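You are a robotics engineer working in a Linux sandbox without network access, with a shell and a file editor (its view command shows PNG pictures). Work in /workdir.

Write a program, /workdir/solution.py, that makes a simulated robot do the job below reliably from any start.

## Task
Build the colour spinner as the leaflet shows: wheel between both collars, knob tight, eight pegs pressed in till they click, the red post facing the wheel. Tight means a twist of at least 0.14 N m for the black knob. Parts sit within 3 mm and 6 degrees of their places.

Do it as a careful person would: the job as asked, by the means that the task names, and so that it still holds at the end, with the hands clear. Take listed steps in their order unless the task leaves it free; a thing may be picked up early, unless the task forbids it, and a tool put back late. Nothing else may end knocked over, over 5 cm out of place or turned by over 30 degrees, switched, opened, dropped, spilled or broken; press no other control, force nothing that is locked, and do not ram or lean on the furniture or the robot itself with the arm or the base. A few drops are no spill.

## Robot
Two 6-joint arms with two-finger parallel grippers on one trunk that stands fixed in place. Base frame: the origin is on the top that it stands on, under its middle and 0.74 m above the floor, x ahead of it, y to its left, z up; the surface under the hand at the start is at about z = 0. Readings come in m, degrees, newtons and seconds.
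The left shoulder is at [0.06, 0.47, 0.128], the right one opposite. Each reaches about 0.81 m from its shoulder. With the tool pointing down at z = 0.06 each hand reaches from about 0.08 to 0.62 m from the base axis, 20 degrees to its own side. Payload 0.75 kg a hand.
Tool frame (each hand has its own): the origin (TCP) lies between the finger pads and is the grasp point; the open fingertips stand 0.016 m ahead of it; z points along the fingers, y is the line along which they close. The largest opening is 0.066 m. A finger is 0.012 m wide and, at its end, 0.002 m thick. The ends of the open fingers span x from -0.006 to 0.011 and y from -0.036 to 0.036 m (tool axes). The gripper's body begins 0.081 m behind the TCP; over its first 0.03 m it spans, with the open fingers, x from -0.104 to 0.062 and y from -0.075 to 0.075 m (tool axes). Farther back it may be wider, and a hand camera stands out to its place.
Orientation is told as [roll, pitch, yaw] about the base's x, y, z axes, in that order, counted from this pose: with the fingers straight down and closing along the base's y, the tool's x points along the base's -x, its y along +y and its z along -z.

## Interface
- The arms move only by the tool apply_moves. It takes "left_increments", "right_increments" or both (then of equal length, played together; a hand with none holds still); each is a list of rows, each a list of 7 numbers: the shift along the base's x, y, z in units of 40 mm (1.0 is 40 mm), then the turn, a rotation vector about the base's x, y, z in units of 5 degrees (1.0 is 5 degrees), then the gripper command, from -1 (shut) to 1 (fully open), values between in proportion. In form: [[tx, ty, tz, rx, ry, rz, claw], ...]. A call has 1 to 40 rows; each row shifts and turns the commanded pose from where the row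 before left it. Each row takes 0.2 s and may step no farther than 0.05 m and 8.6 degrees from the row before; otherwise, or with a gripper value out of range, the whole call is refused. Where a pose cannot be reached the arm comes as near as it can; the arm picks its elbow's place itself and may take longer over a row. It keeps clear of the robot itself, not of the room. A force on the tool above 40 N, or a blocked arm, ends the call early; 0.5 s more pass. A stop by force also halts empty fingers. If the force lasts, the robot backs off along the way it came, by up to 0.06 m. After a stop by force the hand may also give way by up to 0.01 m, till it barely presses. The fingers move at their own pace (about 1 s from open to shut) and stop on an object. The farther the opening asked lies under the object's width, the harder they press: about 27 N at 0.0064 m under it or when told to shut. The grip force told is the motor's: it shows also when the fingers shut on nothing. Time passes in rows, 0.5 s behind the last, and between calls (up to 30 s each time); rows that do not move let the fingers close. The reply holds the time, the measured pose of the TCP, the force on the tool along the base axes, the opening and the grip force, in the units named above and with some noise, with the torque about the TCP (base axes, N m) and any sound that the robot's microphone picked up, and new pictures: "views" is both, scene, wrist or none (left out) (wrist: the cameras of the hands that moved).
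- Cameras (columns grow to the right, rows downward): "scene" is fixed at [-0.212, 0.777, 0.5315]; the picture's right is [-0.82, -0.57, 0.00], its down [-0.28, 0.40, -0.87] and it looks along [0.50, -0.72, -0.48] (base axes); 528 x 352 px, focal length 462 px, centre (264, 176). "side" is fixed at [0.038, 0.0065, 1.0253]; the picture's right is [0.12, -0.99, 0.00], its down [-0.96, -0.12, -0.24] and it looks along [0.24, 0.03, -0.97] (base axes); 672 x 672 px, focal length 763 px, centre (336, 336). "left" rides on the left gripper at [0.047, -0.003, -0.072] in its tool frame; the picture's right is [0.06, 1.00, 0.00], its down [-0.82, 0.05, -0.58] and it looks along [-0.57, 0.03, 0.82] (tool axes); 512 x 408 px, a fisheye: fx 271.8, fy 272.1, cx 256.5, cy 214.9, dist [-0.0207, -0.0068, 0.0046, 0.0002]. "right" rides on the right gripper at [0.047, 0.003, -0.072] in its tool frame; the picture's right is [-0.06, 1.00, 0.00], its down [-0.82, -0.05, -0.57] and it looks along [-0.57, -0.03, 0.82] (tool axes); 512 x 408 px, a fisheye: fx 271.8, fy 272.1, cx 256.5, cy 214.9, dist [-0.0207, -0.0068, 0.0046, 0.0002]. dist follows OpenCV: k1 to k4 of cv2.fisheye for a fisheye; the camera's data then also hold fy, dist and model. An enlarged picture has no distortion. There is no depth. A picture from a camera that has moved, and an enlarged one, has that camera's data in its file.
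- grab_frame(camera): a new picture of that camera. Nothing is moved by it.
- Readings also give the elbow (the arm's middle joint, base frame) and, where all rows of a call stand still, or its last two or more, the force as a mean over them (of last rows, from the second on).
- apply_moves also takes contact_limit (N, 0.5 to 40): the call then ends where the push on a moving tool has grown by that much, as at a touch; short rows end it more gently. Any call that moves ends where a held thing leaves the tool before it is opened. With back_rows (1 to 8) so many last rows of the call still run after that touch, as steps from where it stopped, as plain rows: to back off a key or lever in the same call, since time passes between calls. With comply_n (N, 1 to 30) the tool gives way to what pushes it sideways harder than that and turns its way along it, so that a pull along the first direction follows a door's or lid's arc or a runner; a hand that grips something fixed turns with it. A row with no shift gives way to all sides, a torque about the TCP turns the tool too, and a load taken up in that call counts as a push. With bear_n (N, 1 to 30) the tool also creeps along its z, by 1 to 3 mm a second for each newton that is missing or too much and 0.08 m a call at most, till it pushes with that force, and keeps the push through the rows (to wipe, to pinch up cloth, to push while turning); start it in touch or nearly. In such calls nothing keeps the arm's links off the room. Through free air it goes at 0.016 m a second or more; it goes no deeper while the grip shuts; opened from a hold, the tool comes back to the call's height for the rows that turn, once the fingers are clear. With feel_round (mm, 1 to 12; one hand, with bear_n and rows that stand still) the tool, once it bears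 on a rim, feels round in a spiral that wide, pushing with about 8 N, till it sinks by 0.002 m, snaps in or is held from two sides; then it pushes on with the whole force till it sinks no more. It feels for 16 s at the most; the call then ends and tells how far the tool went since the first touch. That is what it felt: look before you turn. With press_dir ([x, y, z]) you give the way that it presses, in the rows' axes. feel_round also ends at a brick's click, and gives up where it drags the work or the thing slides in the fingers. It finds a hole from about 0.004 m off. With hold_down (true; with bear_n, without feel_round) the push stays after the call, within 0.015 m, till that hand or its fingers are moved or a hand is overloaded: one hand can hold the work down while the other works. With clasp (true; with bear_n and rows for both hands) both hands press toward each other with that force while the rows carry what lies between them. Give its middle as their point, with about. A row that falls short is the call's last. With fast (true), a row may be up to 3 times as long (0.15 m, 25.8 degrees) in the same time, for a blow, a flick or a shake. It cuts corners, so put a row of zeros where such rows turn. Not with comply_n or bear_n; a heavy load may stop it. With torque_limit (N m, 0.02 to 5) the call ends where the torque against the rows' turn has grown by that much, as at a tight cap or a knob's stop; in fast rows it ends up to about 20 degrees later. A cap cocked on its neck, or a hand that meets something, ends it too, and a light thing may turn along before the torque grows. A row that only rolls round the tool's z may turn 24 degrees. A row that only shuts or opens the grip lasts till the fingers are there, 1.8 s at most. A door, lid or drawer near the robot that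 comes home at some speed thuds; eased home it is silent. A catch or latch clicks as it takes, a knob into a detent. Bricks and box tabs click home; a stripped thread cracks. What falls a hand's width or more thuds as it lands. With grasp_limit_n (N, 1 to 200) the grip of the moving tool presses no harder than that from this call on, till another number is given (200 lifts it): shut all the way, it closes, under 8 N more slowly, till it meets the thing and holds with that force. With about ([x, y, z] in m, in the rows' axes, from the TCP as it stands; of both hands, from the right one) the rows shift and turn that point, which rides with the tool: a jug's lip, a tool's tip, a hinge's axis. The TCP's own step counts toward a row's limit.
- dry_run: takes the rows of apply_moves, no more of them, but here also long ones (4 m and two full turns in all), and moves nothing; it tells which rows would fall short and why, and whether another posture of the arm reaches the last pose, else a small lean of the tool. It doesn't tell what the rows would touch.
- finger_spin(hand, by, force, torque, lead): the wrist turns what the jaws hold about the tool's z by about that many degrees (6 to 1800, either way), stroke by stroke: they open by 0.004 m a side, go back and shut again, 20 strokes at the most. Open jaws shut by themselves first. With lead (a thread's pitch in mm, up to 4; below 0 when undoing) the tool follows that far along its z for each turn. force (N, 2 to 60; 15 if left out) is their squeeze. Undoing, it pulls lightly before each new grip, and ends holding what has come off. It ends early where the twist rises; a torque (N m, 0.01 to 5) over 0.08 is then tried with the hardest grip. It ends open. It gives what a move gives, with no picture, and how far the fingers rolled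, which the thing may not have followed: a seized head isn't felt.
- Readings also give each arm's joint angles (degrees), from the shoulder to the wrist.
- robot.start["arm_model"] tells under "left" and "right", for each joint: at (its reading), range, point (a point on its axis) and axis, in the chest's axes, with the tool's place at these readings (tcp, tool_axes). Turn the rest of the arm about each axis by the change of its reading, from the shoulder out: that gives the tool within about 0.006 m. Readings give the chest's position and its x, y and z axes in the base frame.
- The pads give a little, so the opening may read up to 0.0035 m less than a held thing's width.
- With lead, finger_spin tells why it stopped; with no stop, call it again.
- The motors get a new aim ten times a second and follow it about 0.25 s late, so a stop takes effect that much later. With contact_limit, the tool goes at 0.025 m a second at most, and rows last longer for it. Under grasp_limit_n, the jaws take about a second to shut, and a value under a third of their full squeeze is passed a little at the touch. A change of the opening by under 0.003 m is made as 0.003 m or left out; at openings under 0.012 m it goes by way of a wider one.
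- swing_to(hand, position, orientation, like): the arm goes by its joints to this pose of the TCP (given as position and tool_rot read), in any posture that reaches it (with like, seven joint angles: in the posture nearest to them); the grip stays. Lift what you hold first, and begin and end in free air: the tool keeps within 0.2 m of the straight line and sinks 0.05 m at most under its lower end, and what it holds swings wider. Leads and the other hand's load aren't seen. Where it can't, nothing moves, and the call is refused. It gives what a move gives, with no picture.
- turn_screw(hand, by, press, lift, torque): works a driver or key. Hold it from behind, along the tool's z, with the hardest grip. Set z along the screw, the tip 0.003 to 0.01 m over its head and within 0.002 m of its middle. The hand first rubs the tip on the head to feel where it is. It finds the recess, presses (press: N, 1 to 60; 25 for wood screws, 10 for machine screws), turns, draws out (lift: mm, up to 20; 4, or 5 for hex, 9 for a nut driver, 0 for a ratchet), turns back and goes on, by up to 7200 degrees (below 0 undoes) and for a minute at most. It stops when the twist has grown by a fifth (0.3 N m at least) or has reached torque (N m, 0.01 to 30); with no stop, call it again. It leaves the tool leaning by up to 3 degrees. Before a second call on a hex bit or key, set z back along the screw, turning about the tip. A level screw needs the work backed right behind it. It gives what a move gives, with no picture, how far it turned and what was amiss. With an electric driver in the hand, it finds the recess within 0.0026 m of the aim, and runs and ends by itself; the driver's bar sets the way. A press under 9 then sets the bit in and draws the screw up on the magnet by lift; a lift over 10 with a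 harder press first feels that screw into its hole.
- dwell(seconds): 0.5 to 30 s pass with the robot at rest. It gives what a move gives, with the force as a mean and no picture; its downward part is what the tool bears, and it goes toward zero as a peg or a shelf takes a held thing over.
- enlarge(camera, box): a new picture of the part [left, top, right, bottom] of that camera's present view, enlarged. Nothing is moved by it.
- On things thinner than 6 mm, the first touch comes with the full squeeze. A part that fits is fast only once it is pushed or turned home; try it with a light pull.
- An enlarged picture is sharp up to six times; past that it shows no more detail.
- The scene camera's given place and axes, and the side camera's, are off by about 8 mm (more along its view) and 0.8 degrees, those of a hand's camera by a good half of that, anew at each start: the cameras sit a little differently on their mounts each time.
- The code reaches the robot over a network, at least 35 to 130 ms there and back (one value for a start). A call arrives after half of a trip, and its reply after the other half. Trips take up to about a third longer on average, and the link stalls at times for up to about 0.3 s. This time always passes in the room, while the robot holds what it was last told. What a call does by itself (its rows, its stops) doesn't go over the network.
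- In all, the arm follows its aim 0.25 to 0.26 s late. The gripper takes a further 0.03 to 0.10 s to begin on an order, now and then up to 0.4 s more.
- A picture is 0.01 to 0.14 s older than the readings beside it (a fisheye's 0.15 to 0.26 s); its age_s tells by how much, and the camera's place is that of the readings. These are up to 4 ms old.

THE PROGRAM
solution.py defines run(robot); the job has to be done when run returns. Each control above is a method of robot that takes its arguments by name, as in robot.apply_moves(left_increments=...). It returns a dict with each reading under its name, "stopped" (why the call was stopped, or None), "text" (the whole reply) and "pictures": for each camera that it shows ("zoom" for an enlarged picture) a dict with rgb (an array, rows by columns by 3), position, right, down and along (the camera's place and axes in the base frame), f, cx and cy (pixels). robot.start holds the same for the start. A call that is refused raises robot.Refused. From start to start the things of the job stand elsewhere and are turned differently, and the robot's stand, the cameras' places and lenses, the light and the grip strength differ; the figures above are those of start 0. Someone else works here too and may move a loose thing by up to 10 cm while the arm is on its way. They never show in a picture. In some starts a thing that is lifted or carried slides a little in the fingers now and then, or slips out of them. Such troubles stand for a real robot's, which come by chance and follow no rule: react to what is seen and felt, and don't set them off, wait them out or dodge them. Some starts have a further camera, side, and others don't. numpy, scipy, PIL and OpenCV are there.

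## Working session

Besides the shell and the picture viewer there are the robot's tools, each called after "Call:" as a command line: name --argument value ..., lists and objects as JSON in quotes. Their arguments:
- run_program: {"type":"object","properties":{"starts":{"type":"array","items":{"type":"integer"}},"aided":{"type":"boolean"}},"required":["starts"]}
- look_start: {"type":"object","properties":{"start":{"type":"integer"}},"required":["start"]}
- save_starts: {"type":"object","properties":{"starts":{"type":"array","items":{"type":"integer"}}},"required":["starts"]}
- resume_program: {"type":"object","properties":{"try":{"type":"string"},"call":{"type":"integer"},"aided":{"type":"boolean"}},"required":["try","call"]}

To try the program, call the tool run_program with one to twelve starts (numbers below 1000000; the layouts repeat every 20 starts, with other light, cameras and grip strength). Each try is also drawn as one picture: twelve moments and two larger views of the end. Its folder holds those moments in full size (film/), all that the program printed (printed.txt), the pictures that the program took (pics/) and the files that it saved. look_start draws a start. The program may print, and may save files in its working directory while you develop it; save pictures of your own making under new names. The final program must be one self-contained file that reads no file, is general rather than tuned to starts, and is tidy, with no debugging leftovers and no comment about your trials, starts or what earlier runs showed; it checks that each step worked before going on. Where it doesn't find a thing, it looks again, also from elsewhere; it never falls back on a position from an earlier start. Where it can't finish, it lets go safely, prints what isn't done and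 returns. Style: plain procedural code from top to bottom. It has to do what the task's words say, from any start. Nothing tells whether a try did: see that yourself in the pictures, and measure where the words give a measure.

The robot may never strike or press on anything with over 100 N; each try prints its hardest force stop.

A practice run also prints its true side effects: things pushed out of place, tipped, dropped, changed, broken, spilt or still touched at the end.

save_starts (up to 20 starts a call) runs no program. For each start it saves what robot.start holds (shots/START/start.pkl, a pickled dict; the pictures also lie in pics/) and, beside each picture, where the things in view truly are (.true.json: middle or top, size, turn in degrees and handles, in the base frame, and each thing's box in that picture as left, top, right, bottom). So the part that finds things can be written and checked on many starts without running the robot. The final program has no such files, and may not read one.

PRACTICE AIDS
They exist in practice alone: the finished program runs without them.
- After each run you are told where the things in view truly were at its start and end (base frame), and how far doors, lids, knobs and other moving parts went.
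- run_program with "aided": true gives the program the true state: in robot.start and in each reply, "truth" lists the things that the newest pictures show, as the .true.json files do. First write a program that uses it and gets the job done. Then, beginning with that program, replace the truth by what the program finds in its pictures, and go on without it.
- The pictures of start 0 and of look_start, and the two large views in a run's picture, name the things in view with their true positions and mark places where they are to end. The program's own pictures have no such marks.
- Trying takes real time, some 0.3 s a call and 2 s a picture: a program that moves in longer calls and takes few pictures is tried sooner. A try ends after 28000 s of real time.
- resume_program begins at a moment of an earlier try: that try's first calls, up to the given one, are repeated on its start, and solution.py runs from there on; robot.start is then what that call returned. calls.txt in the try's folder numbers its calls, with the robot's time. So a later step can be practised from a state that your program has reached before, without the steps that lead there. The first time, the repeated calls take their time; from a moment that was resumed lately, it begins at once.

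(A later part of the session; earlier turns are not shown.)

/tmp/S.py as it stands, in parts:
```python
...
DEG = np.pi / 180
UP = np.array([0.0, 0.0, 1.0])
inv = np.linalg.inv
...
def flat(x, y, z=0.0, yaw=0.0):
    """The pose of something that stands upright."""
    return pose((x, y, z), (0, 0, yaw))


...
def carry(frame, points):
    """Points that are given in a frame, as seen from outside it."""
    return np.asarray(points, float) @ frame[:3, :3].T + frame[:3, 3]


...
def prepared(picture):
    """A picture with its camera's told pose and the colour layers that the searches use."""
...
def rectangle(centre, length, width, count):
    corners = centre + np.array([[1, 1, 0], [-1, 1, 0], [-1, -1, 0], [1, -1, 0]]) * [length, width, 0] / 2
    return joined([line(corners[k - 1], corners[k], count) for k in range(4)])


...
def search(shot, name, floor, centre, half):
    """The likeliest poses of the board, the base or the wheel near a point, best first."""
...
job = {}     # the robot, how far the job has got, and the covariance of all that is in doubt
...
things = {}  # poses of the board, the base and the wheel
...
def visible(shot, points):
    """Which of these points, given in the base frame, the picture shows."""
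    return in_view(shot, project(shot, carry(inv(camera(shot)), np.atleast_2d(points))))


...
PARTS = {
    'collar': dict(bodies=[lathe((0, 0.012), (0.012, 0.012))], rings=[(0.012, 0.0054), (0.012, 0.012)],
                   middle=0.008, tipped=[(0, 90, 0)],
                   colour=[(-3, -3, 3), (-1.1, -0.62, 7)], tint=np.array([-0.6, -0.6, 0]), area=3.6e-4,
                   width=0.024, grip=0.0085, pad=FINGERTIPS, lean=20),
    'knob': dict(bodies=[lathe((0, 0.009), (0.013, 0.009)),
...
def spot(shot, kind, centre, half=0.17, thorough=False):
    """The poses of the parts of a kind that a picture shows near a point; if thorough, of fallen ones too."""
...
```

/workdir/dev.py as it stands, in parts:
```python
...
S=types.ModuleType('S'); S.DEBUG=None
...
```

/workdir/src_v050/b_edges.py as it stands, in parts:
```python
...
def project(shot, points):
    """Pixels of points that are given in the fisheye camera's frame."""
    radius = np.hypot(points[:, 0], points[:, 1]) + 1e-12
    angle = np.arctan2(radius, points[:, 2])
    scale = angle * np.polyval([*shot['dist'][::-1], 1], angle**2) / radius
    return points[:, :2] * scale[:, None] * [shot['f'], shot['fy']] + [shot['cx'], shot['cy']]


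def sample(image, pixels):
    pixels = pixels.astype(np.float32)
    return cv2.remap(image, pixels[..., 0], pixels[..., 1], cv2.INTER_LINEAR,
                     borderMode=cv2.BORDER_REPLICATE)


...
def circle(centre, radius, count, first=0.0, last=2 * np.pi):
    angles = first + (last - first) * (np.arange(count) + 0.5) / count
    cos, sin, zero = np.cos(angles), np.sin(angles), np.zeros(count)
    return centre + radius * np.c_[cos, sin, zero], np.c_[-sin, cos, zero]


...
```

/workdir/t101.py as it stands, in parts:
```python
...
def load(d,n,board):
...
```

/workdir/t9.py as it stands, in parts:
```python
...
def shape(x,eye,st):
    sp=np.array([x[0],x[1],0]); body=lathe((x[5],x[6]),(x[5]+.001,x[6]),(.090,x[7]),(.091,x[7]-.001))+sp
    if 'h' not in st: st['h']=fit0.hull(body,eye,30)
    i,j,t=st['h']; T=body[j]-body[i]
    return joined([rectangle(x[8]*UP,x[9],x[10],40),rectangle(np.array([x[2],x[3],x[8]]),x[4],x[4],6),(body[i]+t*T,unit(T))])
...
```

View /workdir/v/k.png

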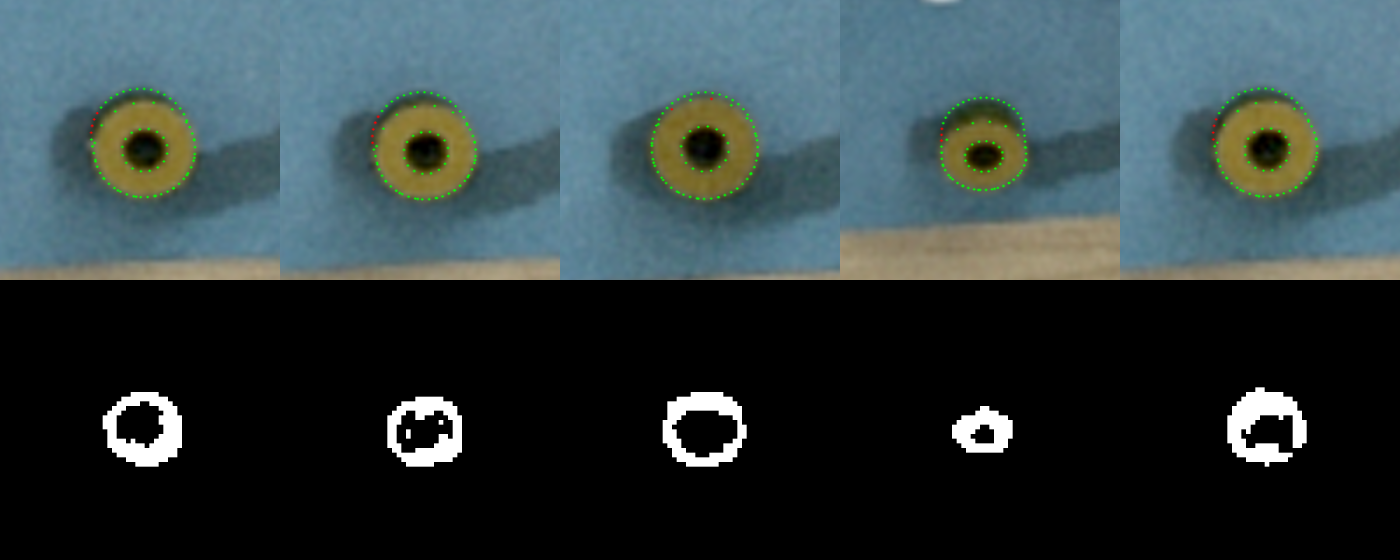

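```bash
cd /workdir; sed -n 1,20p src/b_edges.py | cut -c1-150; cat > t105.py <<'E'
from t101 import *
S.LOG=lambda *a:0
S.things.update(board=flat(.29,-.133,0,-90*DEG),base=flat(.295,.139,0,-93*DEG),wheel=flat(.296,.154,.036))
for n in (19,77,82,83,103):
    sh=load('runs/050_start600',n,S.things['board'])
    true=flat(.3403,-.1031,.014,0)
    for r in (.007,.0085,.010):
        pts=S.circle(.012*S.UP,r,24)[0]
        px=S.project(sh,carry(inv(sh['cam'])@true,pts)); t=S.sample(sh['tints'],px[None])[0]
        print(n,r,np.percentile(t,[10,50,90],axis=0).T.ravel())
E
python3 t105.py 2>&1 | cut -c1-200 | head -30
```

```text
# ---------------------------------------------------------------- pictures and edges

def prepared(picture):
    """A picture with its camera's told pose and the colour layers that the searches use."""
    shot = dict(picture)
    shot['told'] = np.eye(4)
    shot['told'][:3, :3] = Rotation.from_matrix(
        np.array([picture['right'], picture['down'], picture['along']]).T).as_matrix()
    shot['told'][:3, 3] = picture['position']
    rgb = picture['rgb'].astype(np.float32)
    shot['plain'] = rgb * np.float32(100 / np.percentile(rgb[:200, 100:400], 75))
    red, green, blue = np.log(cv2.GaussianBlur(shot['plain'], (0, 0), 1) + 6).transpose(2, 0, 1)
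    shot['tints'] = np.dstack([blue - red, red + blue - 2 * green, green])
    rows, columns = np.indices(red.shape)
    shot['free'] = np.hypot(columns - shot['cx'], rows - shot['cy']) < 284
    return shot


board 0.917910447761194 246
19 0.007 [-1.19 -1.16 -1.09 -0.85 -0.8  -0.72  4.22  4.26  4.28]
19 0.0085 [-1.2  -1.17 -1.14 -0.86 -0.82 -0.78  4.29  4.32  4.34]
19 0.01 [-1.05 -0.98 -0.88 -0.76 -0.7  -0.62  4.27  4.3   4.33]
board 0.9104477611940298 244
77 0.007 [-1.17 -1.13 -1.1  -0.82 -0.79 -0.76  4.23  4.27  4.31]
77 0.0085 [-1.19 -1.15 -1.12 -0.84 -0.81 -0.77  4.29  4.33  4.35]
77 0.01 [-1.05 -0.99 -0.91 -0.73 -0.68 -0.65  4.26  4.3   4.33]
board 0.8763440860215054 163
82 0.007 [-1.18 -1.15 -1.09 -0.86 -0.81 -0.75  4.08  4.11  4.15]
82 0.0085 [-1.23 -1.17 -1.14 -0.87 -0.83 -0.79  4.11  4.16  4.19]
82 0.01 [-1.05 -0.96 -0.91 -0.75 -0.69 -0.64  4.08  4.14  4.17]
board 0.8694029850746269 233
83 0.007 [-1.17 -1.12 -1.08 -0.83 -0.79 -0.77  4.01  4.07  4.11]
83 0.0085 [-1.14 -1.08 -0.95 -0.8  -0.75 -0.67  4.1   4.14  4.17]
83 0.01 [-1.05 -0.86 -0.7  -0.79 -0.6  -0.53  4.08  4.11  4.15]
board 0.9067164179104478 243
103 0.007 [-1.18 -1.16 -1.11 -0.82 -0.81 -0.78  4.24  4.28  4.3 ]
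103 0.0085 [-1.22 -1.18 -1.11 -0.85 -0.82 -0.77  4.29  4.32  4.34]
103 0.01 [-1.06 -0.98 -0.91 -0.75 -0.69 -0.64  4.25  4.3   4.33]
```

```bash
cd /workdir; ls -d runs/*/pics | wc -l; ls runs/*/pics/004_right.png 2>/dev/null | sed 's/.*start//; s/\/.*//' | sort -un | wc -l; nproc; sed -n 40,60p src/c_shapes.py | cut -c1-150; sed -n 84,146p src/c_shapes.py | cut -c1-150; sed -n 1,26p src/c_shapes.py | cut -c1-150
```

```text
235
154
2
    rim = joined([line(corners[k - 1], corners[k], 12) for k in range(len(corners))])[0]
    return [(rim + [0, opening / 2, 0]) * [1, sign, 1] for sign in (-1, 1)]


def board_outline(eye):
    return silhouette(block(*BOARD_SIZE, 0, BOARD_TOP), eye, 140)


def board_details(eye):
    return joined([board_outline(eye)] + [circle(place, HOLE_RADIUS, 12) if k in job['bare'] else
                                          silhouette(PEG_BODY + place, eye, 16) for k, place in enumerate(PEG_PLACES)])


def base_outline(eye):
    return rectangle(BASE_TOP * UP, *BASE_SIZE, 40)


def base_details(eye):
    return joined([base_outline(eye), rectangle(SOCKET, 0.0155, 0.0155, 5), silhouette(STUD, eye, 24)])




def slab_pattern(size, tint):
    """What a rectangle that stands out by this tint looks like from above."""
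    def pattern(x, y):
        depth = np.minimum(size[0] / 2 - abs(x), size[1] / 2 - abs(y))
        return (np.clip(depth / 0.006, -1, 1) * (abs(depth) < 0.018))[..., None] * tint, abs(depth) < 0.018
    return pattern


def wheel_pattern(x, y):
    """What the coloured sectors look like from above."""
    red, green, blue = np.log(SECTORS[(np.arctan2(y, x) // (45 * DEG)).astype(int) % 8]).transpose(2, 0, 1)
    return (np.dstack([blue - red, red + blue - 2 * green, 0 * red]),
            (np.hypot(x, y) > 0.025) & (np.hypot(x, y) < SECTOR_RADIUS))


TEAL, WALNUT = np.array([1.0, 0, 0]), np.array([0, 2.0, 0])

# pattern: for the first search; face: the height of its top; tint: how it stands out;
# outline, details: its edges as seen from an eye, for the coarse and the fine fit; extent: points on its rim.
BIG = {
    'board': dict(pattern=slab_pattern(BOARD_SIZE, TEAL), face=BOARD_TOP, tint=TEAL,
                  outline=board_outline, details=board_details, extent=rectangle(BOARD_TOP * UP, *BOARD_SIZE, 6)[0]),
    'base': dict(pattern=slab_pattern(BASE_SIZE, WALNUT), face=BASE_TOP, tint=WALNUT,
                 outline=base_outline, details=base_details, extent=rectangle(BASE_TOP * UP, *BASE_SIZE, 6)[0]),
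    'wheel': dict(pattern=wheel_pattern, face=DISC, tint=None,
                  outline=wheel_outline, details=wheel_details, extent=circle(DISC * UP, WHEEL_RADIUS, 24)[0]),
}


def top_view(shot, height, centre, half, pitch):
    """Where the points of a level square fall in the picture, and the points themselves."""
    ticks = np.arange(-round(half / pitch), round(half / pitch) + 1) * pitch
    points = np.stack([*np.meshgrid(centre[0] + ticks, centre[1] + ticks),
                       np.full((len(ticks),) * 2, height)], axis=-1)
    return project(shot, carry(inv(camera(shot)), points.reshape(-1, 3))).reshape(len(ticks), -1, 2), points


def search(shot, name, floor, centre, half):
    """The likeliest poses of the board, the base or the wheel near a point, best first."""
    pitch, size = 0.004, 0.172
    pixels, points = top_view(shot, floor + BIG[name]['face'], centre, half + size, pitch)
    valid = np.float32(in_view(shot, pixels))[..., None]
    tints = sample(shot['tints'], pixels)
    if name != 'wheel':
        usual = np.median(tints[valid[..., 0] > 0], axis=0)
        tints = np.clip(tints, usual - [0.2, 0.2, 1], usual + [0.8, 0.3, 1]).astype(np.float32)
    filled = cv2.GaussianBlur(tints * valid, (0, 0), 4) / (cv2.GaussianBlur(valid, (0, 0), 4)[..., None] + 1e-9)
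    tints = np.where(valid > 0, tints, filled)
    margin = round(size / pitch)
    x, y = np.meshgrid(*[np.arange(-margin, margin + 1) * pitch] * 2)
    yaws, scores = np.arange(0, 360, 6) * DEG, []
    for yaw in yaws:
        values, area = BIG[name]['pattern'](x * np.cos(yaw) + y * np.sin(yaw), y * np.cos(yaw) - x * np.sin(yaw))
        template = np.float32((values - values[area].mean(0)) * area[..., None])
        scores.append(cv2.matchTemplate(tints, template, cv2.TM_CCORR))
    scores, found = np.array(scores), []
    for _ in range(4):
        k, row, column = np.unravel_index(np.argmax(scores), scores.shape)
        found.append(flat(*points[row + margin, column + margin, :2], floor, yaws[k]))
        scores[abs(wrap(yaws - yaws[k])) < 20 * DEG, max(row - 6, 0):row + 7, max(column - 6, 0):column + 7] = -np.inf
    return found


# ---------------------------------------------------------------- shapes
# Each thing's frame lies in the middle of the face that it stands on, with z up.

BOARD_SIZE, BOARD_TOP = (0.22, 0.17), 0.014
PEG_PLACES = [np.array([x, y, BOARD_TOP]) for x in (0.0675, 0.0225, -0.0225, -0.0675) for y in (-0.058, -0.010)]
POST_PLACE = np.array([-0.087, 0.050, BOARD_TOP])

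BASE_SIZE, BASE_TOP = (0.23, 0.19), 0.024
SPINDLE = np.array([-0.015, 0, 0])
SOCKET = np.array([0.093, 0, BASE_TOP])

WHEEL_RADIUS, DISC, HUB_RADIUS, HUB_TOP = 0.085, 0.0105, 0.016, 0.032
HOLE_RING, HOLE_RADIUS, SECTOR_RADIUS = 0.0693, 0.00345, 0.063
SECTORS = np.array([(40, 80, 190), (215, 210, 205), (45, 135, 65), (215, 115, 40),
                    (115, 55, 160), (45, 45, 45), (175, 35, 35), (215, 180, 35)], float)
TRAY_FLOOR = 0.006

PEG_BODY = lathe((0, 0.0065), (0.0175, 0.0065), (0.0188, 0.0056), (0.0196, 0.0035), (0.02, 0.0005))
STUD = lathe((0.079, 0.005), (0.080, 0.005), (0.090, 0.0027), (0.091, 0.0017)) + SPINDLE

# A finger's edges at no opening: along the inner face, across the tip, along the back.
FINGER = np.array([[-22.9, 6.2, -45], [-0.6, 0, 16], [7.4, 0, 16], [9.2, 1.86, 16], [14.3, 13.4, -10]]) / 1000
```

```bash
cd /workdir; cat > t106.py <<'E'
from t101 import *
import os,io,contextlib,re
from multiprocessing import Pool
S.LOG=lambda *a:0
def truth(st):
    T={}
    for f in glob.glob(f'shots/{st%20}/pics/*.true.json'):
        d=json.load(open(f)); d=d if isinstance(d,list) else d['things']
        for t in d: T.setdefault(t['name'],t)
    return T
F={}
for f in sorted(glob.glob('runs/*/pics/004_right.png')):
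    F[int(re.search(r'start(\d+)',f).group(1))]=f.split('/pics')[0]
def one(st):
    T=truth(st)
    if 'peg board' not in T: b=flat(.29,-.233,0,-90*DEG)
    else: b=flat(*T['peg board']['centre'][:2],0,T['peg board']['yaw']*DEG)
    S.things.clear(); S.things['board']=b; S.job.update(mounted=False)
    out=[]
    for n in (3,4):
        try:
            with contextlib.redirect_stdout(io.StringIO()): sh=load(F[st],n,b)
        except Exception as e: continue
        S.PARTS['collar']['colour']=[(-3,-3,3),(-.8,-.5,7)]
        c=b[:3,3]+.025*UP; r={}
        def at(pts): return np.median(S.sample(sh['tints'],S.project(sh,carry(inv(sh['cam']),pts))[None])[0],0)
        for f in S.spot(sh,'collar',c): r.setdefault('collar',[]).append(at(carry(f,S.circle(.012*UP,.0085,24)[0])))
        for f in S.spot(sh,'knob',c): r.setdefault('knob',[]).append(at(carry(f,S.circle(.026*UP,.007,24)[0])))
        for f in S.spot(sh,'peg',c): r.setdefault('peg',[]).append(at(carry(f,S.circle(.017*UP,.002,24)[0])))
        for f in S.spot(sh,'post',c): r.setdefault('post',[]).append(at(carry(f,[[x,0,.072] for x in np.arange(0,.03,.003)])))
        r['wood']=[at(np.array([[.41,y,0] for y in np.arange(-.05,.05,.005)])+[0,b[1,3]-.05,0])]
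        r['board']=[at(np.array([[.257,y,.014] for y in np.arange(-.09,.09,.005)])+[b[0,3]-.29,b[1,3],0])]
        out.append(r)
    return st,out
if __name__=='__main__':
    with Pool(4) as p: R=p.map(one,sorted(F))
    pickle.dump(R,open('tints.pkl','wb'))
    for k in ('collar','knob','peg','post','wood','board'):
        A=np.array([np.median(r[k],0) for st,o in R for r in o if k in r]); print(k,len(A))
        for c in range(3): print('   ',np.percentile(A[:,c],[0,2,10,50,90,98,100]))
    print(len(R))
E
time timeout 500 python3 t106.py 2>&1 | cut -c1-200 | tail -30
```

```text
Traceback (most recent call last):
  File "/workdir/t106.py", line 30, in one
    for f in S.spot(sh,'post',c): r.setdefault('post',[]).append(at(carry(f,[[x,0,.072] for x in np.arange(0,.03,.003)])))
             ~~~~~~^^^^^^^^^^^^^
  File "/tmp/S.py", line 951, in spot
    guesses = sockets(kind) + (post_leans(shot) if kind == 'post' else [])
              ~~~~~~~^^^^^^
  File "/tmp/S.py", line 913, in sockets
    return [things[name] @ flat(*place, k * 90 * DEG)
            ~~~~~~^^^^^^
KeyError: 'base'
"""

The above exception was the direct cause of the following exception:

Traceback (most recent call last):
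  File "/workdir/t106.py", line 36, in <module>
    with Pool(4) as p: R=p.map(one,sorted(F))
                         ~~~~~^^^^^^^^^^^^^^^
KeyError: 'base'
real	0m3.522s
user	0m6.503s
sys	0m0.280s
```

```bash
cd /workdir; sed -i "s/S.things\['board'\]=b;/S.things['board']=b; S.things['base']=flat(.3,.9,0);/; s/Pool(4)/Pool(2)/" t106.py; export OMP_NUM_THREADS=1 OPENBLAS_NUM_THREADS=1; time timeout 560 python3 t106.py 2>&1 | cut -c1-200 | tail -30
```

```text
collar 308
    [-1.93 -1.86 -1.76 -1.49 -1.28 -1.19 -1.1 ]
    [-1.29 -1.2  -1.13 -0.92 -0.78 -0.71 -0.68]
    [3.88 4.02 4.09 4.31 4.54 4.59 4.65]
knob 264
    [-0.36 -0.31 -0.25 -0.14 -0.03  0.03  0.15]
    [-0.18 -0.15 -0.12 -0.06 -0.    0.03  0.05]
    [3.22 3.34 3.42 3.55 3.73 3.79 3.84]
peg 308
    [-0.26 -0.21 -0.16 -0.09 -0.01  0.04  0.11]
    [-0.1  -0.09 -0.08 -0.04 -0.01  0.01  0.03]
    [4.9  5.   5.07 5.23 5.43 5.45 5.47]
post 255
    [-1.39 -1.31 -1.25 -1.11 -0.61 -0.45 -0.27]
    [-0.19 -0.15 -0.09  1.11  1.25  1.34  1.4 ]
    [3.21 3.58 3.69 3.85 4.28 5.07 5.18]
wood 308
    [-0.84 -0.81 -0.74 -0.65 -0.54 -0.47 -0.45]
    [-0.3  -0.29 -0.27 -0.22 -0.17 -0.14 -0.11]
    [4.22 4.28 4.33 4.59 4.84 4.94 4.98]
board 308
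    [0.23 0.26 0.32 0.41 0.5  0.56 0.62]
    [-0.33 -0.32 -0.3  -0.26 -0.22 -0.19 -0.17]
    [4.2  4.28 4.32 4.47 4.6  4.63 4.67]
154
real	0m56.594s
user	1m44.857s
sys	0m2.337s
```

```bash
cd /workdir; sed -n 1,58p src/e_seeing.py | cut -c1-150; sed -n 26,42p src/c_shapes.py | cut -c1-150; grep -n "tints\|\['plain'\]" src/*.py | cut -c1-170
```

```text
# ---------------------------------------------------------------- seeing

def calibrate_fingers(side, shot):
    """Finds the camera's place on the hand from the fingers in its picture."""
    arm = arms[side]
    seen = inv(shot['told']) @ arm['reading']
    outline = finger_outline(arm['opening'])
    fits = [fit_outline(shot, lambda eye: outline, seen, np.diag([0.005] * 3 + [0.008] * 3)**2,
                        (20, 14, 9, 5, 3, 2), -UP, (x, y, 0, 0, 0, 0))
            for x in (-0.008, -0.003, 0.003, 0.008) for y in (-0.006, 0, 0.006)]
    shift, _, share, _ = max(fits, key=lambda fit: fit[3])
    shot.pop('marks', 0)  #DEV
    LOG('fingers', side, shift[:3] * 1000, share)  #DEV
    if share > 0.78:
        arm['mount'] = inv(seen @ twist(shift))


def camera(shot):
    """Where the camera was when it took this picture."""
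    return true_pose(shot['side'], shot['reading']) @ arms[shot['side']]['mount']


def cover(shot, points, margin=3):
    """Marks the polygon with these corners, given in the camera's frame, as hidden."""
    mask = cv2.fillPoly(np.zeros(shot['free'].shape, np.uint8), [np.int32(project(shot, points))], 1)
    shot['free'] = shot['free'] & (cv2.dilate(mask, np.ones((2 * margin + 1,) * 2)) == 0)


def cover_body(shot, points):
    """Marks what a convex body with these points, given in the base frame, hides."""
    seen = carry(inv(camera(shot)), points)
    cover(shot, seen[cv2.convexHull(np.float32(project(shot, seen)), returnPoints=False)[:, 0]], 2)


def look(side, *legs, opening=None):
    """Moves, lets the arm come to rest and returns its camera's picture."""
    arm = arms[side]
    reply = move(side, *legs, opening=opening, rest=3, views='wrist')
    shot = prepared(reply['pictures'][side])
    KEEP(side, shot)  #DEV
    if arm['mount'] is None:
        calibrate_fingers(side, shot)
        if arm['mount'] is None:
            return None
    shot.update(side=side, reading=arm['reading'])
    for patch in finger_patches(arm['opening']):
        cover(shot, carry(inv(arm['mount']), patch))
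    if 'lens' not in arm:
        arm['lens'] = {key: shot[key] for key in ('f', 'fy', 'cx', 'cy', 'dist', 'free')}
    return shot


def visible(shot, points):
    """Which of these points, given in the base frame, the picture shows."""
    return in_view(shot, project(shot, carry(inv(camera(shot)), np.atleast_2d(points))))


def finger_outline(opening):
    edges = []
    for sign in (-1, 1):
        root, low, high, corner, back = (FINGER + [0, opening / 2, 0]) * [1, sign, 1]
        for start, end, count, trim in ((root, low, 24, 0.05), (low, high, 8, 0.2), (corner, back, 16, 0.08)):
            points, tangents = line(start + trim * (end - start), end - trim * (end - start), count)
            edges.append((points, -sign * tangents))
    return joined(edges)


def finger_patches(opening):
    """Polygons in the tool's frame that cover the two fingers as the hand's camera sees them."""
    corners = np.array([[-31, 8, -68], *(FINGER * 1000), [20, 13, -20], [27, 32, -25], [20, 70, -68]]) / 1000
    rim = joined([line(corners[k - 1], corners[k], 12) for k in range(len(corners))])[0]
    return [(rim + [0, opening / 2, 0]) * [1, sign, 1] for sign in (-1, 1)]

src/b_edges.py:13:    shot['plain'] = rgb * np.float32(100 / np.percentile(rgb[:200, 100:400], 75))
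src/b_edges.py:14:    red, green, blue = np.log(cv2.GaussianBlur(shot['plain'], (0, 0), 1) + 6).transpose(2, 0, 1)
src/b_edges.py:15:    shot['tints'] = np.dstack([blue - red, red + blue - 2 * green, green])
src/b_edges.py:46:    Wide searches go by the step in the tints; where `tint` is given, only by steps of that kind.
src/b_edges.py:52:    profiles = sum(sample(shot['tints' if wide else 'plain'],
src/c_shapes.py:128:    tints = sample(shot['tints'], pixels)
src/c_shapes.py:130:        usual = np.median(tints[valid[..., 0] > 0], axis=0)
src/c_shapes.py:131:        tints = np.clip(tints, usual - [0.2, 0.2, 1], usual + [0.8, 0.3, 1]).astype(np.float32)
src/c_shapes.py:132:    filled = cv2.GaussianBlur(tints * valid, (0, 0), 4) / (cv2.GaussianBlur(valid, (0, 0), 4)[..., None] + 1e-9)
src/c_shapes.py:133:    tints = np.where(valid > 0, tints, filled)
src/c_shapes.py:140:        scores.append(cv2.matchTemplate(tints, template, cv2.TM_CCORR))
src/e_seeing.py:105:    brightness = sample(shot['tints'], pixels[None])[0, :, 2]
src/f_parts.py:13:# colour: the range of its tints; tint: how it stands out; area: as seen from above;
src/f_parts.py:108:    matching = cv2.inRange(sample(shot['tints'], pixels[None]), *PARTS[kind]['colour'])[0] > 0
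src/f_parts.py:119:    mask = cv2.inRange(sample(shot['tints'], pixels), *PARTS[kind]['colour']) * in_view(shot, pixels)
src/g_hands.py:293:    brightness, shown = sample(shot['tints'], pixels)[..., 2], in_view(shot, pixels)
src/g_hands.py:317:    tints, colours = sample(shot['tints'], pixels[None])[0, :, :2], wheel_pattern(*middles.T[:2, None])[0][0, :, :2]
src/g_hands.py:321:                           for each in [tints] + [np.roll(colours, k, 0) for k in range(8)])
src/h_steps.py:211:        brightness = sample(shot['tints'], project(shot, carry(inv(camera(shot)), spots))[None])[0, :, 2]
```

```bash
cd /workdir; cat > t107.py <<'E'
from t101 import *
import re
R=pickle.load(open('tints.pkl','rb'))
F={}
for f in sorted(glob.glob('runs/*/pics/004_right.png')):
    F[int(re.search(r'start(\d+)',f).group(1))]=f.split('/pics')[0]
rows=[]
for st,o in R:
    if len(o)<2: continue
    r=o[1]
    p=json.load(open(F[st]+'/pics/004_right.json')); p['rgb']=cv2.imread(F[st]+'/pics/004_right.png')[:,:,::-1].copy()
    sh=S.prepared(p); t=sh['tints']
    m=np.zeros(t.shape[:2],np.uint8)
    for poly in ([(165,200),(130,380),(105,370),(150,210)],[(362,200),(395,380),(420,370),(378,210)],[(20,260),(140,195),(150,205),(30,280)],[(385,195),(490,255),(485,275),(378,205)]): cv2.fillPoly(m,[np.array(poly)],1)
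    sel=t[(m>0)]; sel=sel[sel[:,2]<np.percentile(sel[:,2],70)]
    g=lambda k:np.median(r[k],0) if k in r else [np.nan]*3
    rows.append(np.r_[st,np.median(sel,0),g('peg'),g('knob'),g('collar'),g('wood'),g('board'),np.median(t[:200,100:400].reshape(-1,3),0)])
A=np.array(rows); names=['finger','peg','knob','collar','wood','board','median']
for c in (0,1):
    print('channel',c)
    for i,a in enumerate(names):
        s=''
        for j,b in enumerate(names):
            d=A[:,1+3*i+c]-A[:,1+3*j+c]; s+=' %s %.3f'%(b,np.nanstd(d))
        print('  %7s mean %.2f sd %.3f |'%(a,np.nanmean(A[:,1+3*i+c]),np.nanstd(A[:,1+3*i+c])),s)
E
python3 t107.py 2>&1 | cut -c1-200 | tail -30
```

```text
channel 0
   finger mean -0.30 sd 0.100 |  finger 0.000 peg 0.055 knob 0.052 collar 0.075 wood 0.060 board 0.059 median 0.095
      peg mean -0.09 sd 0.062 |  finger 0.055 peg 0.000 knob 0.035 collar 0.085 wood 0.041 board 0.016 median 0.075
     knob mean -0.17 sd 0.084 |  finger 0.052 peg 0.035 knob 0.000 collar 0.075 wood 0.044 board 0.039 median 0.094
   collar mean -1.65 sd 0.121 |  finger 0.075 peg 0.085 knob 0.075 collar 0.000 wood 0.075 board 0.094 median 0.130
     wood mean -0.66 sd 0.080 |  finger 0.060 peg 0.041 knob 0.044 collar 0.075 wood 0.000 board 0.042 median 0.086
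    board mean 0.42 sd 0.068 |  finger 0.059 peg 0.016 knob 0.039 collar 0.094 wood 0.042 board 0.000 median 0.072
   median mean 0.33 sd 0.102 |  finger 0.095 peg 0.075 knob 0.094 collar 0.130 wood 0.086 board 0.072 median 0.000
channel 1
   finger mean -0.11 sd 0.044 |  finger 0.000 peg 0.027 knob 0.032 collar 0.069 wood 0.037 board 0.028 median 0.028
      peg mean -0.04 sd 0.027 |  finger 0.027 peg 0.000 knob 0.025 collar 0.071 wood 0.032 board 0.010 median 0.013
     knob mean -0.08 sd 0.043 |  finger 0.032 peg 0.025 knob 0.000 collar 0.069 wood 0.040 board 0.023 median 0.024
   collar mean -1.07 sd 0.079 |  finger 0.069 peg 0.071 knob 0.069 collar 0.000 wood 0.066 board 0.065 median 0.063
     wood mean -0.23 sd 0.041 |  finger 0.037 peg 0.032 knob 0.040 collar 0.066 wood 0.000 board 0.029 median 0.026
    board mean -0.27 sd 0.030 |  finger 0.028 peg 0.010 knob 0.023 collar 0.065 wood 0.029 board 0.000 median 0.008
   median mean -0.25 sd 0.030 |  finger 0.028 peg 0.013 knob 0.024 collar 0.063 wood 0.026 board 0.008 median 0.000
```

```bash
cd /workdir; P=runs/051_start610/pics; Q=runs/050_start607/pics; python3 mont.py m610.png 6 260 $P/019_right.png $P/021_right.png $P/023_right.png $P/067_right.png $P/068_right.png $P/073_right.png $P/075_right.png $P/076_right.png $P/077_right.png $P/079_right.png $P/081_right.png $P/082_right.png $Q/087_left.png $Q/090_right.png $Q/091_right.png $Q/097_left.png $Q/100_right.png $Q/101_right.png $Q/103_right.png $Q/104_right.png $Q/106_right.png $Q/108_right.png $Q/109_right.png $Q/115_left.png; sed -n 14,38p src/h_steps.py | cut -c1-150; sed -n 60,142p src/e_seeing.py | cut -c1-150; sed -n 255,345p src/g_hands.py | cut -c1-150
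```

```text
def survey():
    """Finds the board, the wheel and the base, and sees each from three sides to calibrate the arms."""
    for side in arms:
        regain_aim(side)
    for side, name, floor, centre in (('right', 'board', 0, (0.3, -0.17)), ('left', 'wheel', TRAY_FLOOR, (0.33, 0.36)),
                                      ('left', 'base', 0, (0.3, 0.12))):
        for aside in ((0, 0), (-0.06, 0), (0, -0.09), (0, 0.07), (0.06, 0)):
            point = np.add(centre, aside)
            shot = look(side, (grasp_pose((*point, 0.27), 0, -6 * DEG), FAST), opening=FULL_OPENING)
            found = shot and discover(shot, name, floor, point, 0.2)
            if found:
                break
        require(found, f'the {name} is not to be found')
        for turn, lean, height in ((-35, 10, 0.16), (45, 15, 0.14)):
            point = things[name][:3, 3]
            yaw = turn * DEG + 0.5 * azimuth(side, point)
            tool = grasp_pose(carry(flat(*point, yaw), (0, 0, height)), yaw, lean * DEG * (name != 'base'))
            loosen(name, 0.0003, 0.1 * DEG)
            shot = look(side, (tool, FAST)) if ease(side, tool) > -0.5 else None
            if shot and not track(shot, name):
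                discover(shot, name, floor, point, 0.14)


def loosen(name, sideways, turn, height=0.0, tilt=0.0):
    """Widens the doubt about a thing's pose."""
    index = BLOCKS[name]
    job['doubt'][index, index] += np.array([sideways, sideways, height, tilt, tilt, turn])**2


def forget(name):
    """Starts afresh with a thing's pose. A wheel that has been lifted may lie askew."""
    job['doubt'][BLOCKS[name], :] = job['doubt'][:, BLOCKS[name]] = 0
    askew = name == 'wheel' and job['done'] > 0 and not job['mounted']
    loosen(name, 0.01, 4 * DEG, *((0.008, 3 * DEG) if askew else (0.001, 0.15 * DEG)))


def measure(shot, name, guess, reaches):
    """Fits the board, the base or the wheel, and relates the fit to all that is in doubt."""
    side, arm, shape = shot['side'], arms[shot['side']], BIG[name]
    seen = inv(camera(shot)) @ guess
    slopes = np.zeros((6, len(job['doubt'])))
    slopes[:, BLOCKS[name]] = np.eye(6)
    for column, step in zip(BLOCKS[side], 1e-4 * np.eye(12)):
        shifted = true_pose(side, shot['reading'], arm['error'] + step) @ arm['mount']
        slopes[:, column] = untwist(inv(shifted @ seen) @ guess) / 1e-4
    doubt = slopes @ job['doubt'] @ slopes.T + np.diag([0.0003] * 3 + [0.1 * DEG] * 3)**2
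    start = fit_outline(shot, shape['outline'], seen, doubt, reaches, shape['tint'])[0]
    shift, left, share, hits = fit_outline(shot, shape['details'], seen, doubt, (4, 3, 2, 2), None, start)
    return dict(guess=guess, shift=shift, doubt=doubt, left=left, slopes=slopes, share=share, hits=hits)


def adopt(name, fit):
    """Lets a fit correct the thing's pose and the arm's calibration."""
    gain = job['doubt'] @ fit['slopes'].T @ inv(fit['doubt'])
    change = gain @ fit['shift']
    job['doubt'] -= gain @ (fit['doubt'] - fit['left']) @ gain.T
    things[name] = fit['guess']
    for key in things:
        things[key] = things[key] @ twist(change[BLOCKS[key]])
    for side, arm in arms.items():
        arm['error'] = arm['error'] + change[BLOCKS[side]]
    LOG('see', name, '%.2f' % fit['share'], fit['hits'], fit['shift'][:3] * 1000, fit['shift'][3:] / DEG, 'at', things[name][:3, 3] * 1000, '%.1f' % (


def socket_darkness(shot, frame):
    """How much darker the picture is at the base's socket than around it."""
    spots = np.vstack([circle(SOCKET, 0.003, 8)[0], circle(SOCKET, 0.016, 8)[0]])
    pixels = project(shot, carry(inv(camera(shot)) @ frame, spots))
    brightness = sample(shot['tints'], pixels[None])[0, :, 2]
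    return (np.median(brightness[8:]) - np.median(brightness[:8])) * in_view(shot, pixels[:8]).all()


def track(shot, name, close=False):
    """Looks for a thing where it was last seen, and then as far round as the calibration may be off.

    A close view shows few edges, of which one may be faint, so less of it has to agree.
    """
    fit = measure(shot, name, things[name], (9, 5))
    if fit['share'] < 0.7:
        wider = measure(shot, name, things[name], (20, 14, 9, 5))
        plausible = wider['shift'] @ inv(wider['doubt']) @ wider['shift'] < 30
        if plausible and wider['share'] > 0.7 and wider['hits'] > 1.3 * fit['hits']:
            LOG('wider', name, fit['share'], wider['share'])  #DEV
            fit = wider
    good = fit['share'] > (0.42 if close else 0.55) and fit['hits'] > (22 if close else 30)
    if good:
        adopt(name, fit)
    else:  #DEV
        LOG('lost', name, fit['share'], fit['hits'])  #DEV
    return good


def discover(shot, name, floor, centre, half):
    """Looks for a thing anywhere near a point."""
    before = job['doubt'].copy()
    forget(name)
    fits = [measure(shot, name, guess, (20, 14, 9, 5)) for guess in search(shot, name, floor, centre, half)]
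    if name == 'base':
        fits = [fit for fit in fits if socket_darkness(shot, fit['guess'] @ twist(fit['shift'])) > 0.4]
    fits = [fit for fit in fits if fit['share'] > 0.75 and fit['hits'] > 100]
    if fits:
        adopt(name, max(fits, key=lambda fit: fit['hits']))
    else:
        job['doubt'] = before
        LOG('not found', name)  #DEV
    return bool(fits)
def view(points, favourite=None):
    """Looks at some points from above, with the hand that sees them best."""
    options = []
    for side, arm in arms.items():
        score, tool = viewpoint(side, points)
        burden = 0 if arm['held'] is None else 3 if arm['held']['kind'] == 'wheel' else 1
        options.append((score + 1.5 * (side == favourite) - burden, side, tool))
    _, side, tool = max(options, key=lambda option: option[0])
    park(other(side))
    return look(side, *route(side, tool), opening=None if arms[side]['held'] else FULL_OPENING)


def unhidden(shot, name):
    """The picture without the parts of it where something stands in front of this thing."""
    hiding = [carry(held_pose(side), body) for side, arm in arms.items() if arm['held']
              for body in PARTS[arm['held']['kind']]['bodies']]
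    if job['mounted'] and name != 'board':
        bodies = [STACK] + [PEG_BODY + hole(k) for k in job['pegs']] + [WHEEL_DISC] * (name == 'base')
        hiding += [carry(things['wheel'], body) for body in bodies]
    rest = dict(shot)
    for points in hiding:
        cover_body(rest, points)
    return rest


def tie(name):
    """Once the wheel is on the spindle, the base and the wheel shift together."""
    if job['mounted'] and name != 'board':
        gap = (things['wheel'][:3, 3] - carry(things['base'], SPINDLE))[:2]
        things['base' if name == 'wheel' else 'wheel'][:2, 3] += gap if name == 'wheel' else -gap


def align_holes(shot):
    """Turns the wheel's pose so that its holes lie on the picture's dark spots."""
    turns = np.arange(-22, 22, 0.5) * DEG
    spots = np.vstack([circle(hole(k), 0.002, 8)[0] for k in range(8)])
    pixels = np.array([project(shot, carry(inv(camera(shot)) @ things['wheel'] @ flat(0, 0, 0, turn), spots))
                       for turn in turns])
    brightness, shown = sample(shot['tints'], pixels)[..., 2], in_view(shot, pixels)
    if shown.any():
        dark = shown & (brightness < np.median(brightness[shown]) - 1)
        counts = np.convolve(dark.sum(1), np.array([1, 2, 3, 4, 3, 2, 1]) / 16, 'same')
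        if counts.max() > 3:
            things['wheel'] = things['wheel'] @ flat(0, 0, 0, turns[np.argmax(counts)])


def follow(shot, name, close=False):
    """Keeps up with the board, the base or the wheel, which may have shifted a little."""
    loosen(name, 0.0015, *((4 * DEG, 0.0002, 0.2 * DEG) if name == 'wheel' else (0.3 * DEG,)))
    shot.setdefault('marks', [])  #DEV
    shot = unhidden(shot, name)
    if name == 'wheel' and job['mounted']:
        align_holes(shot)
    found = track(shot, name, close)
    tie(name)
    return found


def count_sectors(shot):
    """Tells by the sectors' colours which of the wheel's eight holes is which."""
    middles = circle(DISC * UP, 0.048, 8)[0]
    pixels = project(shot, carry(inv(camera(shot)) @ things['wheel'], middles))
    tints, colours = sample(shot['tints'], pixels[None])[0, :, :2], wheel_pattern(*middles.T[:2, None])[0][0, :, :2]
    shown = in_view(shot, pixels)
    if shown.sum() >= 4:
        seen, *expected = (unit((each[shown] - each[shown].mean(0)).ravel())
                           for each in [tints] + [np.roll(colours, k, 0) for k in range(8)])
        scores = np.array(expected) @ seen
        LOG('sectors', scores)  #DEV
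        if scores.max() > scores[0] + 0.3:
            things['wheel'] = things['wheel'] @ flat(0, 0, 0, np.argmax(scores) * 45 * DEG)


def locate(name, favourite=None, place=np.eye(4)):
    """Makes sure where the board, the base or the wheel is. Returns a picture of it and of a place on it."""
    last = things[name][:3, 3].copy()
    points = carry(things[name], np.vstack([BIG[name]['extent'], circle(place[:3, 3] + 0.03 * UP, 0.025, 8)[0]]))
    for aside in ((0, 0, 0), (0, -0.1, 0), (0, 0.1, 0), (0.08, 0, 0), (-0.08, 0, 0)):
        shot = view(points + aside, favourite)
        found = follow(shot, name)
        if not found and job['mounted'] and name != 'board':
            found = discover(shot, 'wheel', things['wheel'][2, 3], last, 0.14)
            tie('wheel')
            found = found and (name == 'wheel' or discover(unhidden(shot, name), name, 0, things[name][:3, 3], 0.04))
        elif not found:
            found = discover(shot, name, last[2], last, 0.14)
        if found:
            if name == 'wheel':
                count_sectors(unhidden(shot, name))
            return shot if norm(things[name][:3, 3] - last) < 0.03 else locate(name, favourite, place)
    raise Trouble(f'the {name} is not to be found')
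```

View /workdir/m610.png

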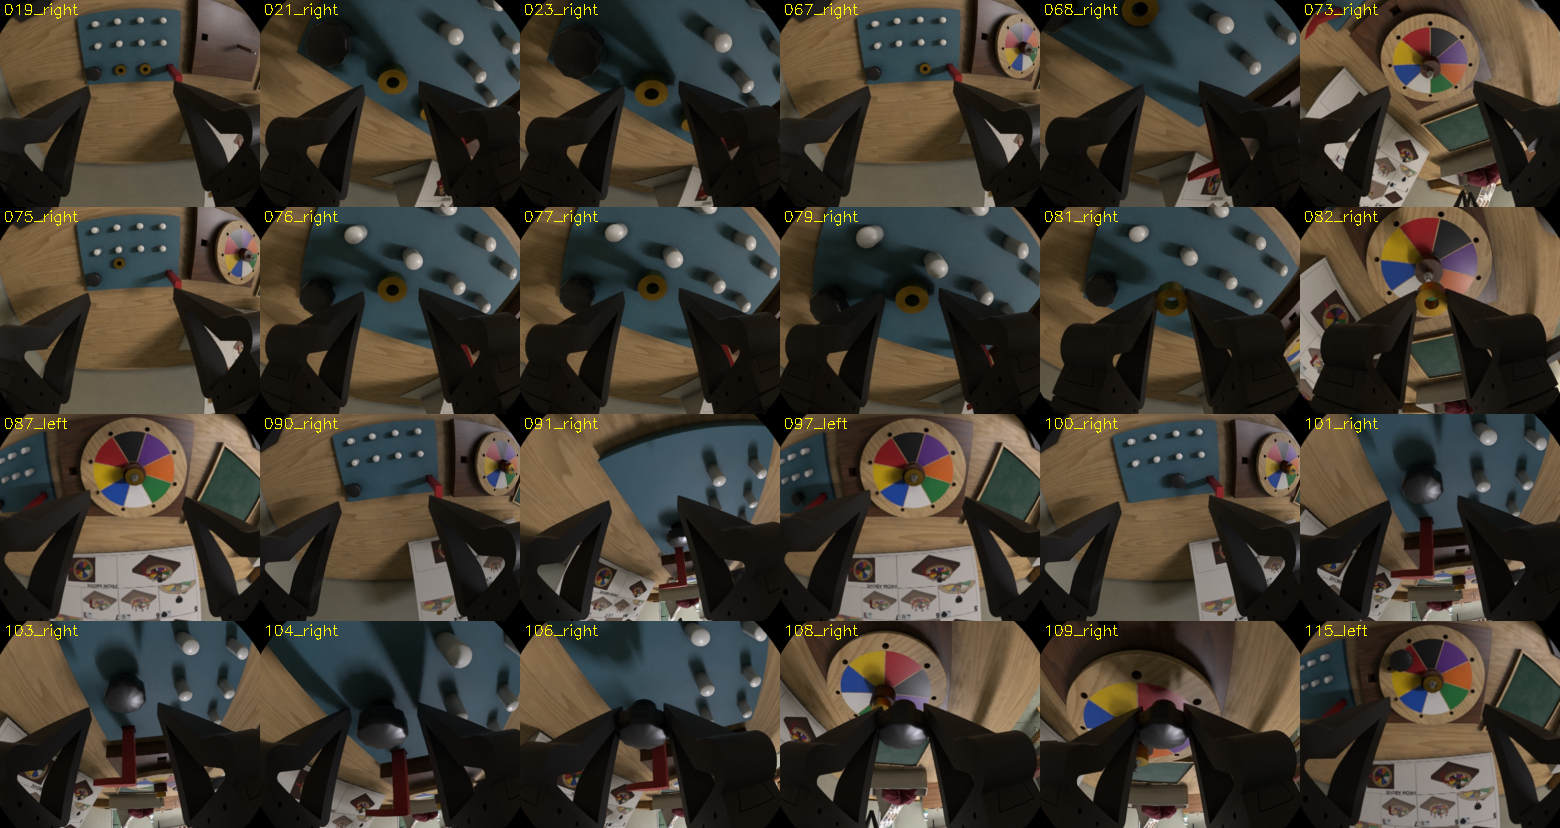

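```bash
cd /workdir; cat > t108.py <<'E'
from t106 import *
def one(st):
    T=truth(st)
    if 'peg board' not in T: b=flat(.29,-.233,0,-90*DEG)
    else: b=flat(*T['peg board']['centre'][:2],0,T['peg board']['yaw']*DEG)
    S.things.clear(); S.things['board']=b; S.things['base']=flat(.3,.9,0); S.job.update(mounted=False)
    out={}
    for n in (3,12):
        if not os.path.exists(F[st]+'/pics/%03d_%s.png'%(n,'right' if n==3 else 'left')): continue
        with contextlib.redirect_stdout(io.StringIO()): sh=load(F[st],n,b)
        pts=carry(b,S.rectangle(.014*UP,.17,.07,8)[0]); pts=pts[S.visible(sh,pts)]
        if len(pts)<4: out[n]=(len(pts),[np.nan]*3,[np.nan]*3); continue
        def at(pts): return np.median(S.sample(sh['tints'],S.project(sh,carry(inv(sh['cam']),pts))[None])[0],0)
        pegs=[at(carry(f,S.circle(.017*UP,.002,24)[0])) for f in S.spot(sh,'peg',b[:3,3]+.025*UP)]
        out[n]=(len(pts),at(pts),np.median(pegs,0) if pegs else [np.nan]*3)
    return st,out
if __name__=='__main__':
    with Pool(2) as p: R=p.map(one,sorted(F))
    for n in (3,12):
        A=np.array([np.r_[o[n][0],o[n][1],o[n][2]] for st,o in R if n in o]); print(n,len(A),'points',np.percentile(A[:,0],[0,10,50,100]))
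        for c in (0,1): print('  board %.3f %.3f peg %.3f %.3f diff %.3f %.3f'%(np.nanmean(A[:,1+c]),np.nanstd(A[:,1+c]),np.nanmean(A[:,4+c]),np.nanstd(A[:,4+c]),np.nanmean(A[:,4+c]-A[:,1+c]),np.nanstd(A[:,4+c]-A[:,1+c])),np.nanpercentile(A[:,4+c]-A[:,1+c],[0,2,98,100]),np.nanpercentile(A[:,1+c],[0,2,98,100]))
E
export OMP_NUM_THREADS=1 OPENBLAS_NUM_THREADS=1; time timeout 500 python3 t108.py 2>&1 | cut -c1-200 | tail; sed -n 26,40p src/d_motion.py | cut -c1-150; cat ed.py | head -20
```

```text
3 154 points [32. 32. 32. 32.]
  board 0.385 0.069 peg -0.089 0.062 diff -0.474 0.018 [-0.52 -0.51 -0.44 -0.43] [0.22 0.24 0.54 0.58]
  board -0.250 0.029 peg -0.043 0.026 diff 0.207 0.012 [0.17 0.18 0.23 0.24] [-0.31 -0.3  -0.19 -0.17]
12 147 points [ 0. 32. 32. 32.]
  board 0.421 0.112 peg -0.067 0.054 diff -0.504 0.019 [-0.57 -0.55 -0.46 -0.46] [-0.34  0.06  0.61  0.62]
  board -0.283 0.038 peg -0.042 0.028 diff 0.244 0.011 [0.21 0.22 0.27 0.29] [-0.4  -0.35 -0.19 -0.13]
def begin(robot):
    job.update(robot=robot, doubt=np.zeros((42, 42)), done=0, mounted=False, snapped=False,
               pegs=[],       # the wheel's holes that have their peg
               bare=set(),    # the board's holes that have none
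               loose={kind: [] for kind in ('collar', 'knob', 'peg', 'post')},
               left_at=None,  # where a part was last let go or lost
               upset=False)   # whether it may have fallen
    things.clear()
    for side in SHOULDER:
        arms[side] = dict(command=tool_reading(robot.start, side), asked=FULL_OPENING, error=np.zeros(12),
                          bias=np.zeros(6), way=np.zeros(6), mount=None, held=None, aim_known=False)
        job['doubt'][np.ix_(BLOCKS[side], BLOCKS[side])] = arm_doubt(side)
    note(robot.start)


def sub(f,a,b,n=1):
    f='/workdir/src/'+f; s=open(f).read(); assert s.count(a)>=1,(f,a); open(f,'w').write(s.replace(a,b) if n==0 else s.replace(a,b,n))
def between(f,a,b,new):
    f='/workdir/src/'+f; s=open(f).read(); i=s.index(a); j=s.index(b,i); open(f,'w').write(s[:i]+new+s[j:])
real	0m30.122s
user	0m54.845s
sys	0m1.384s
```

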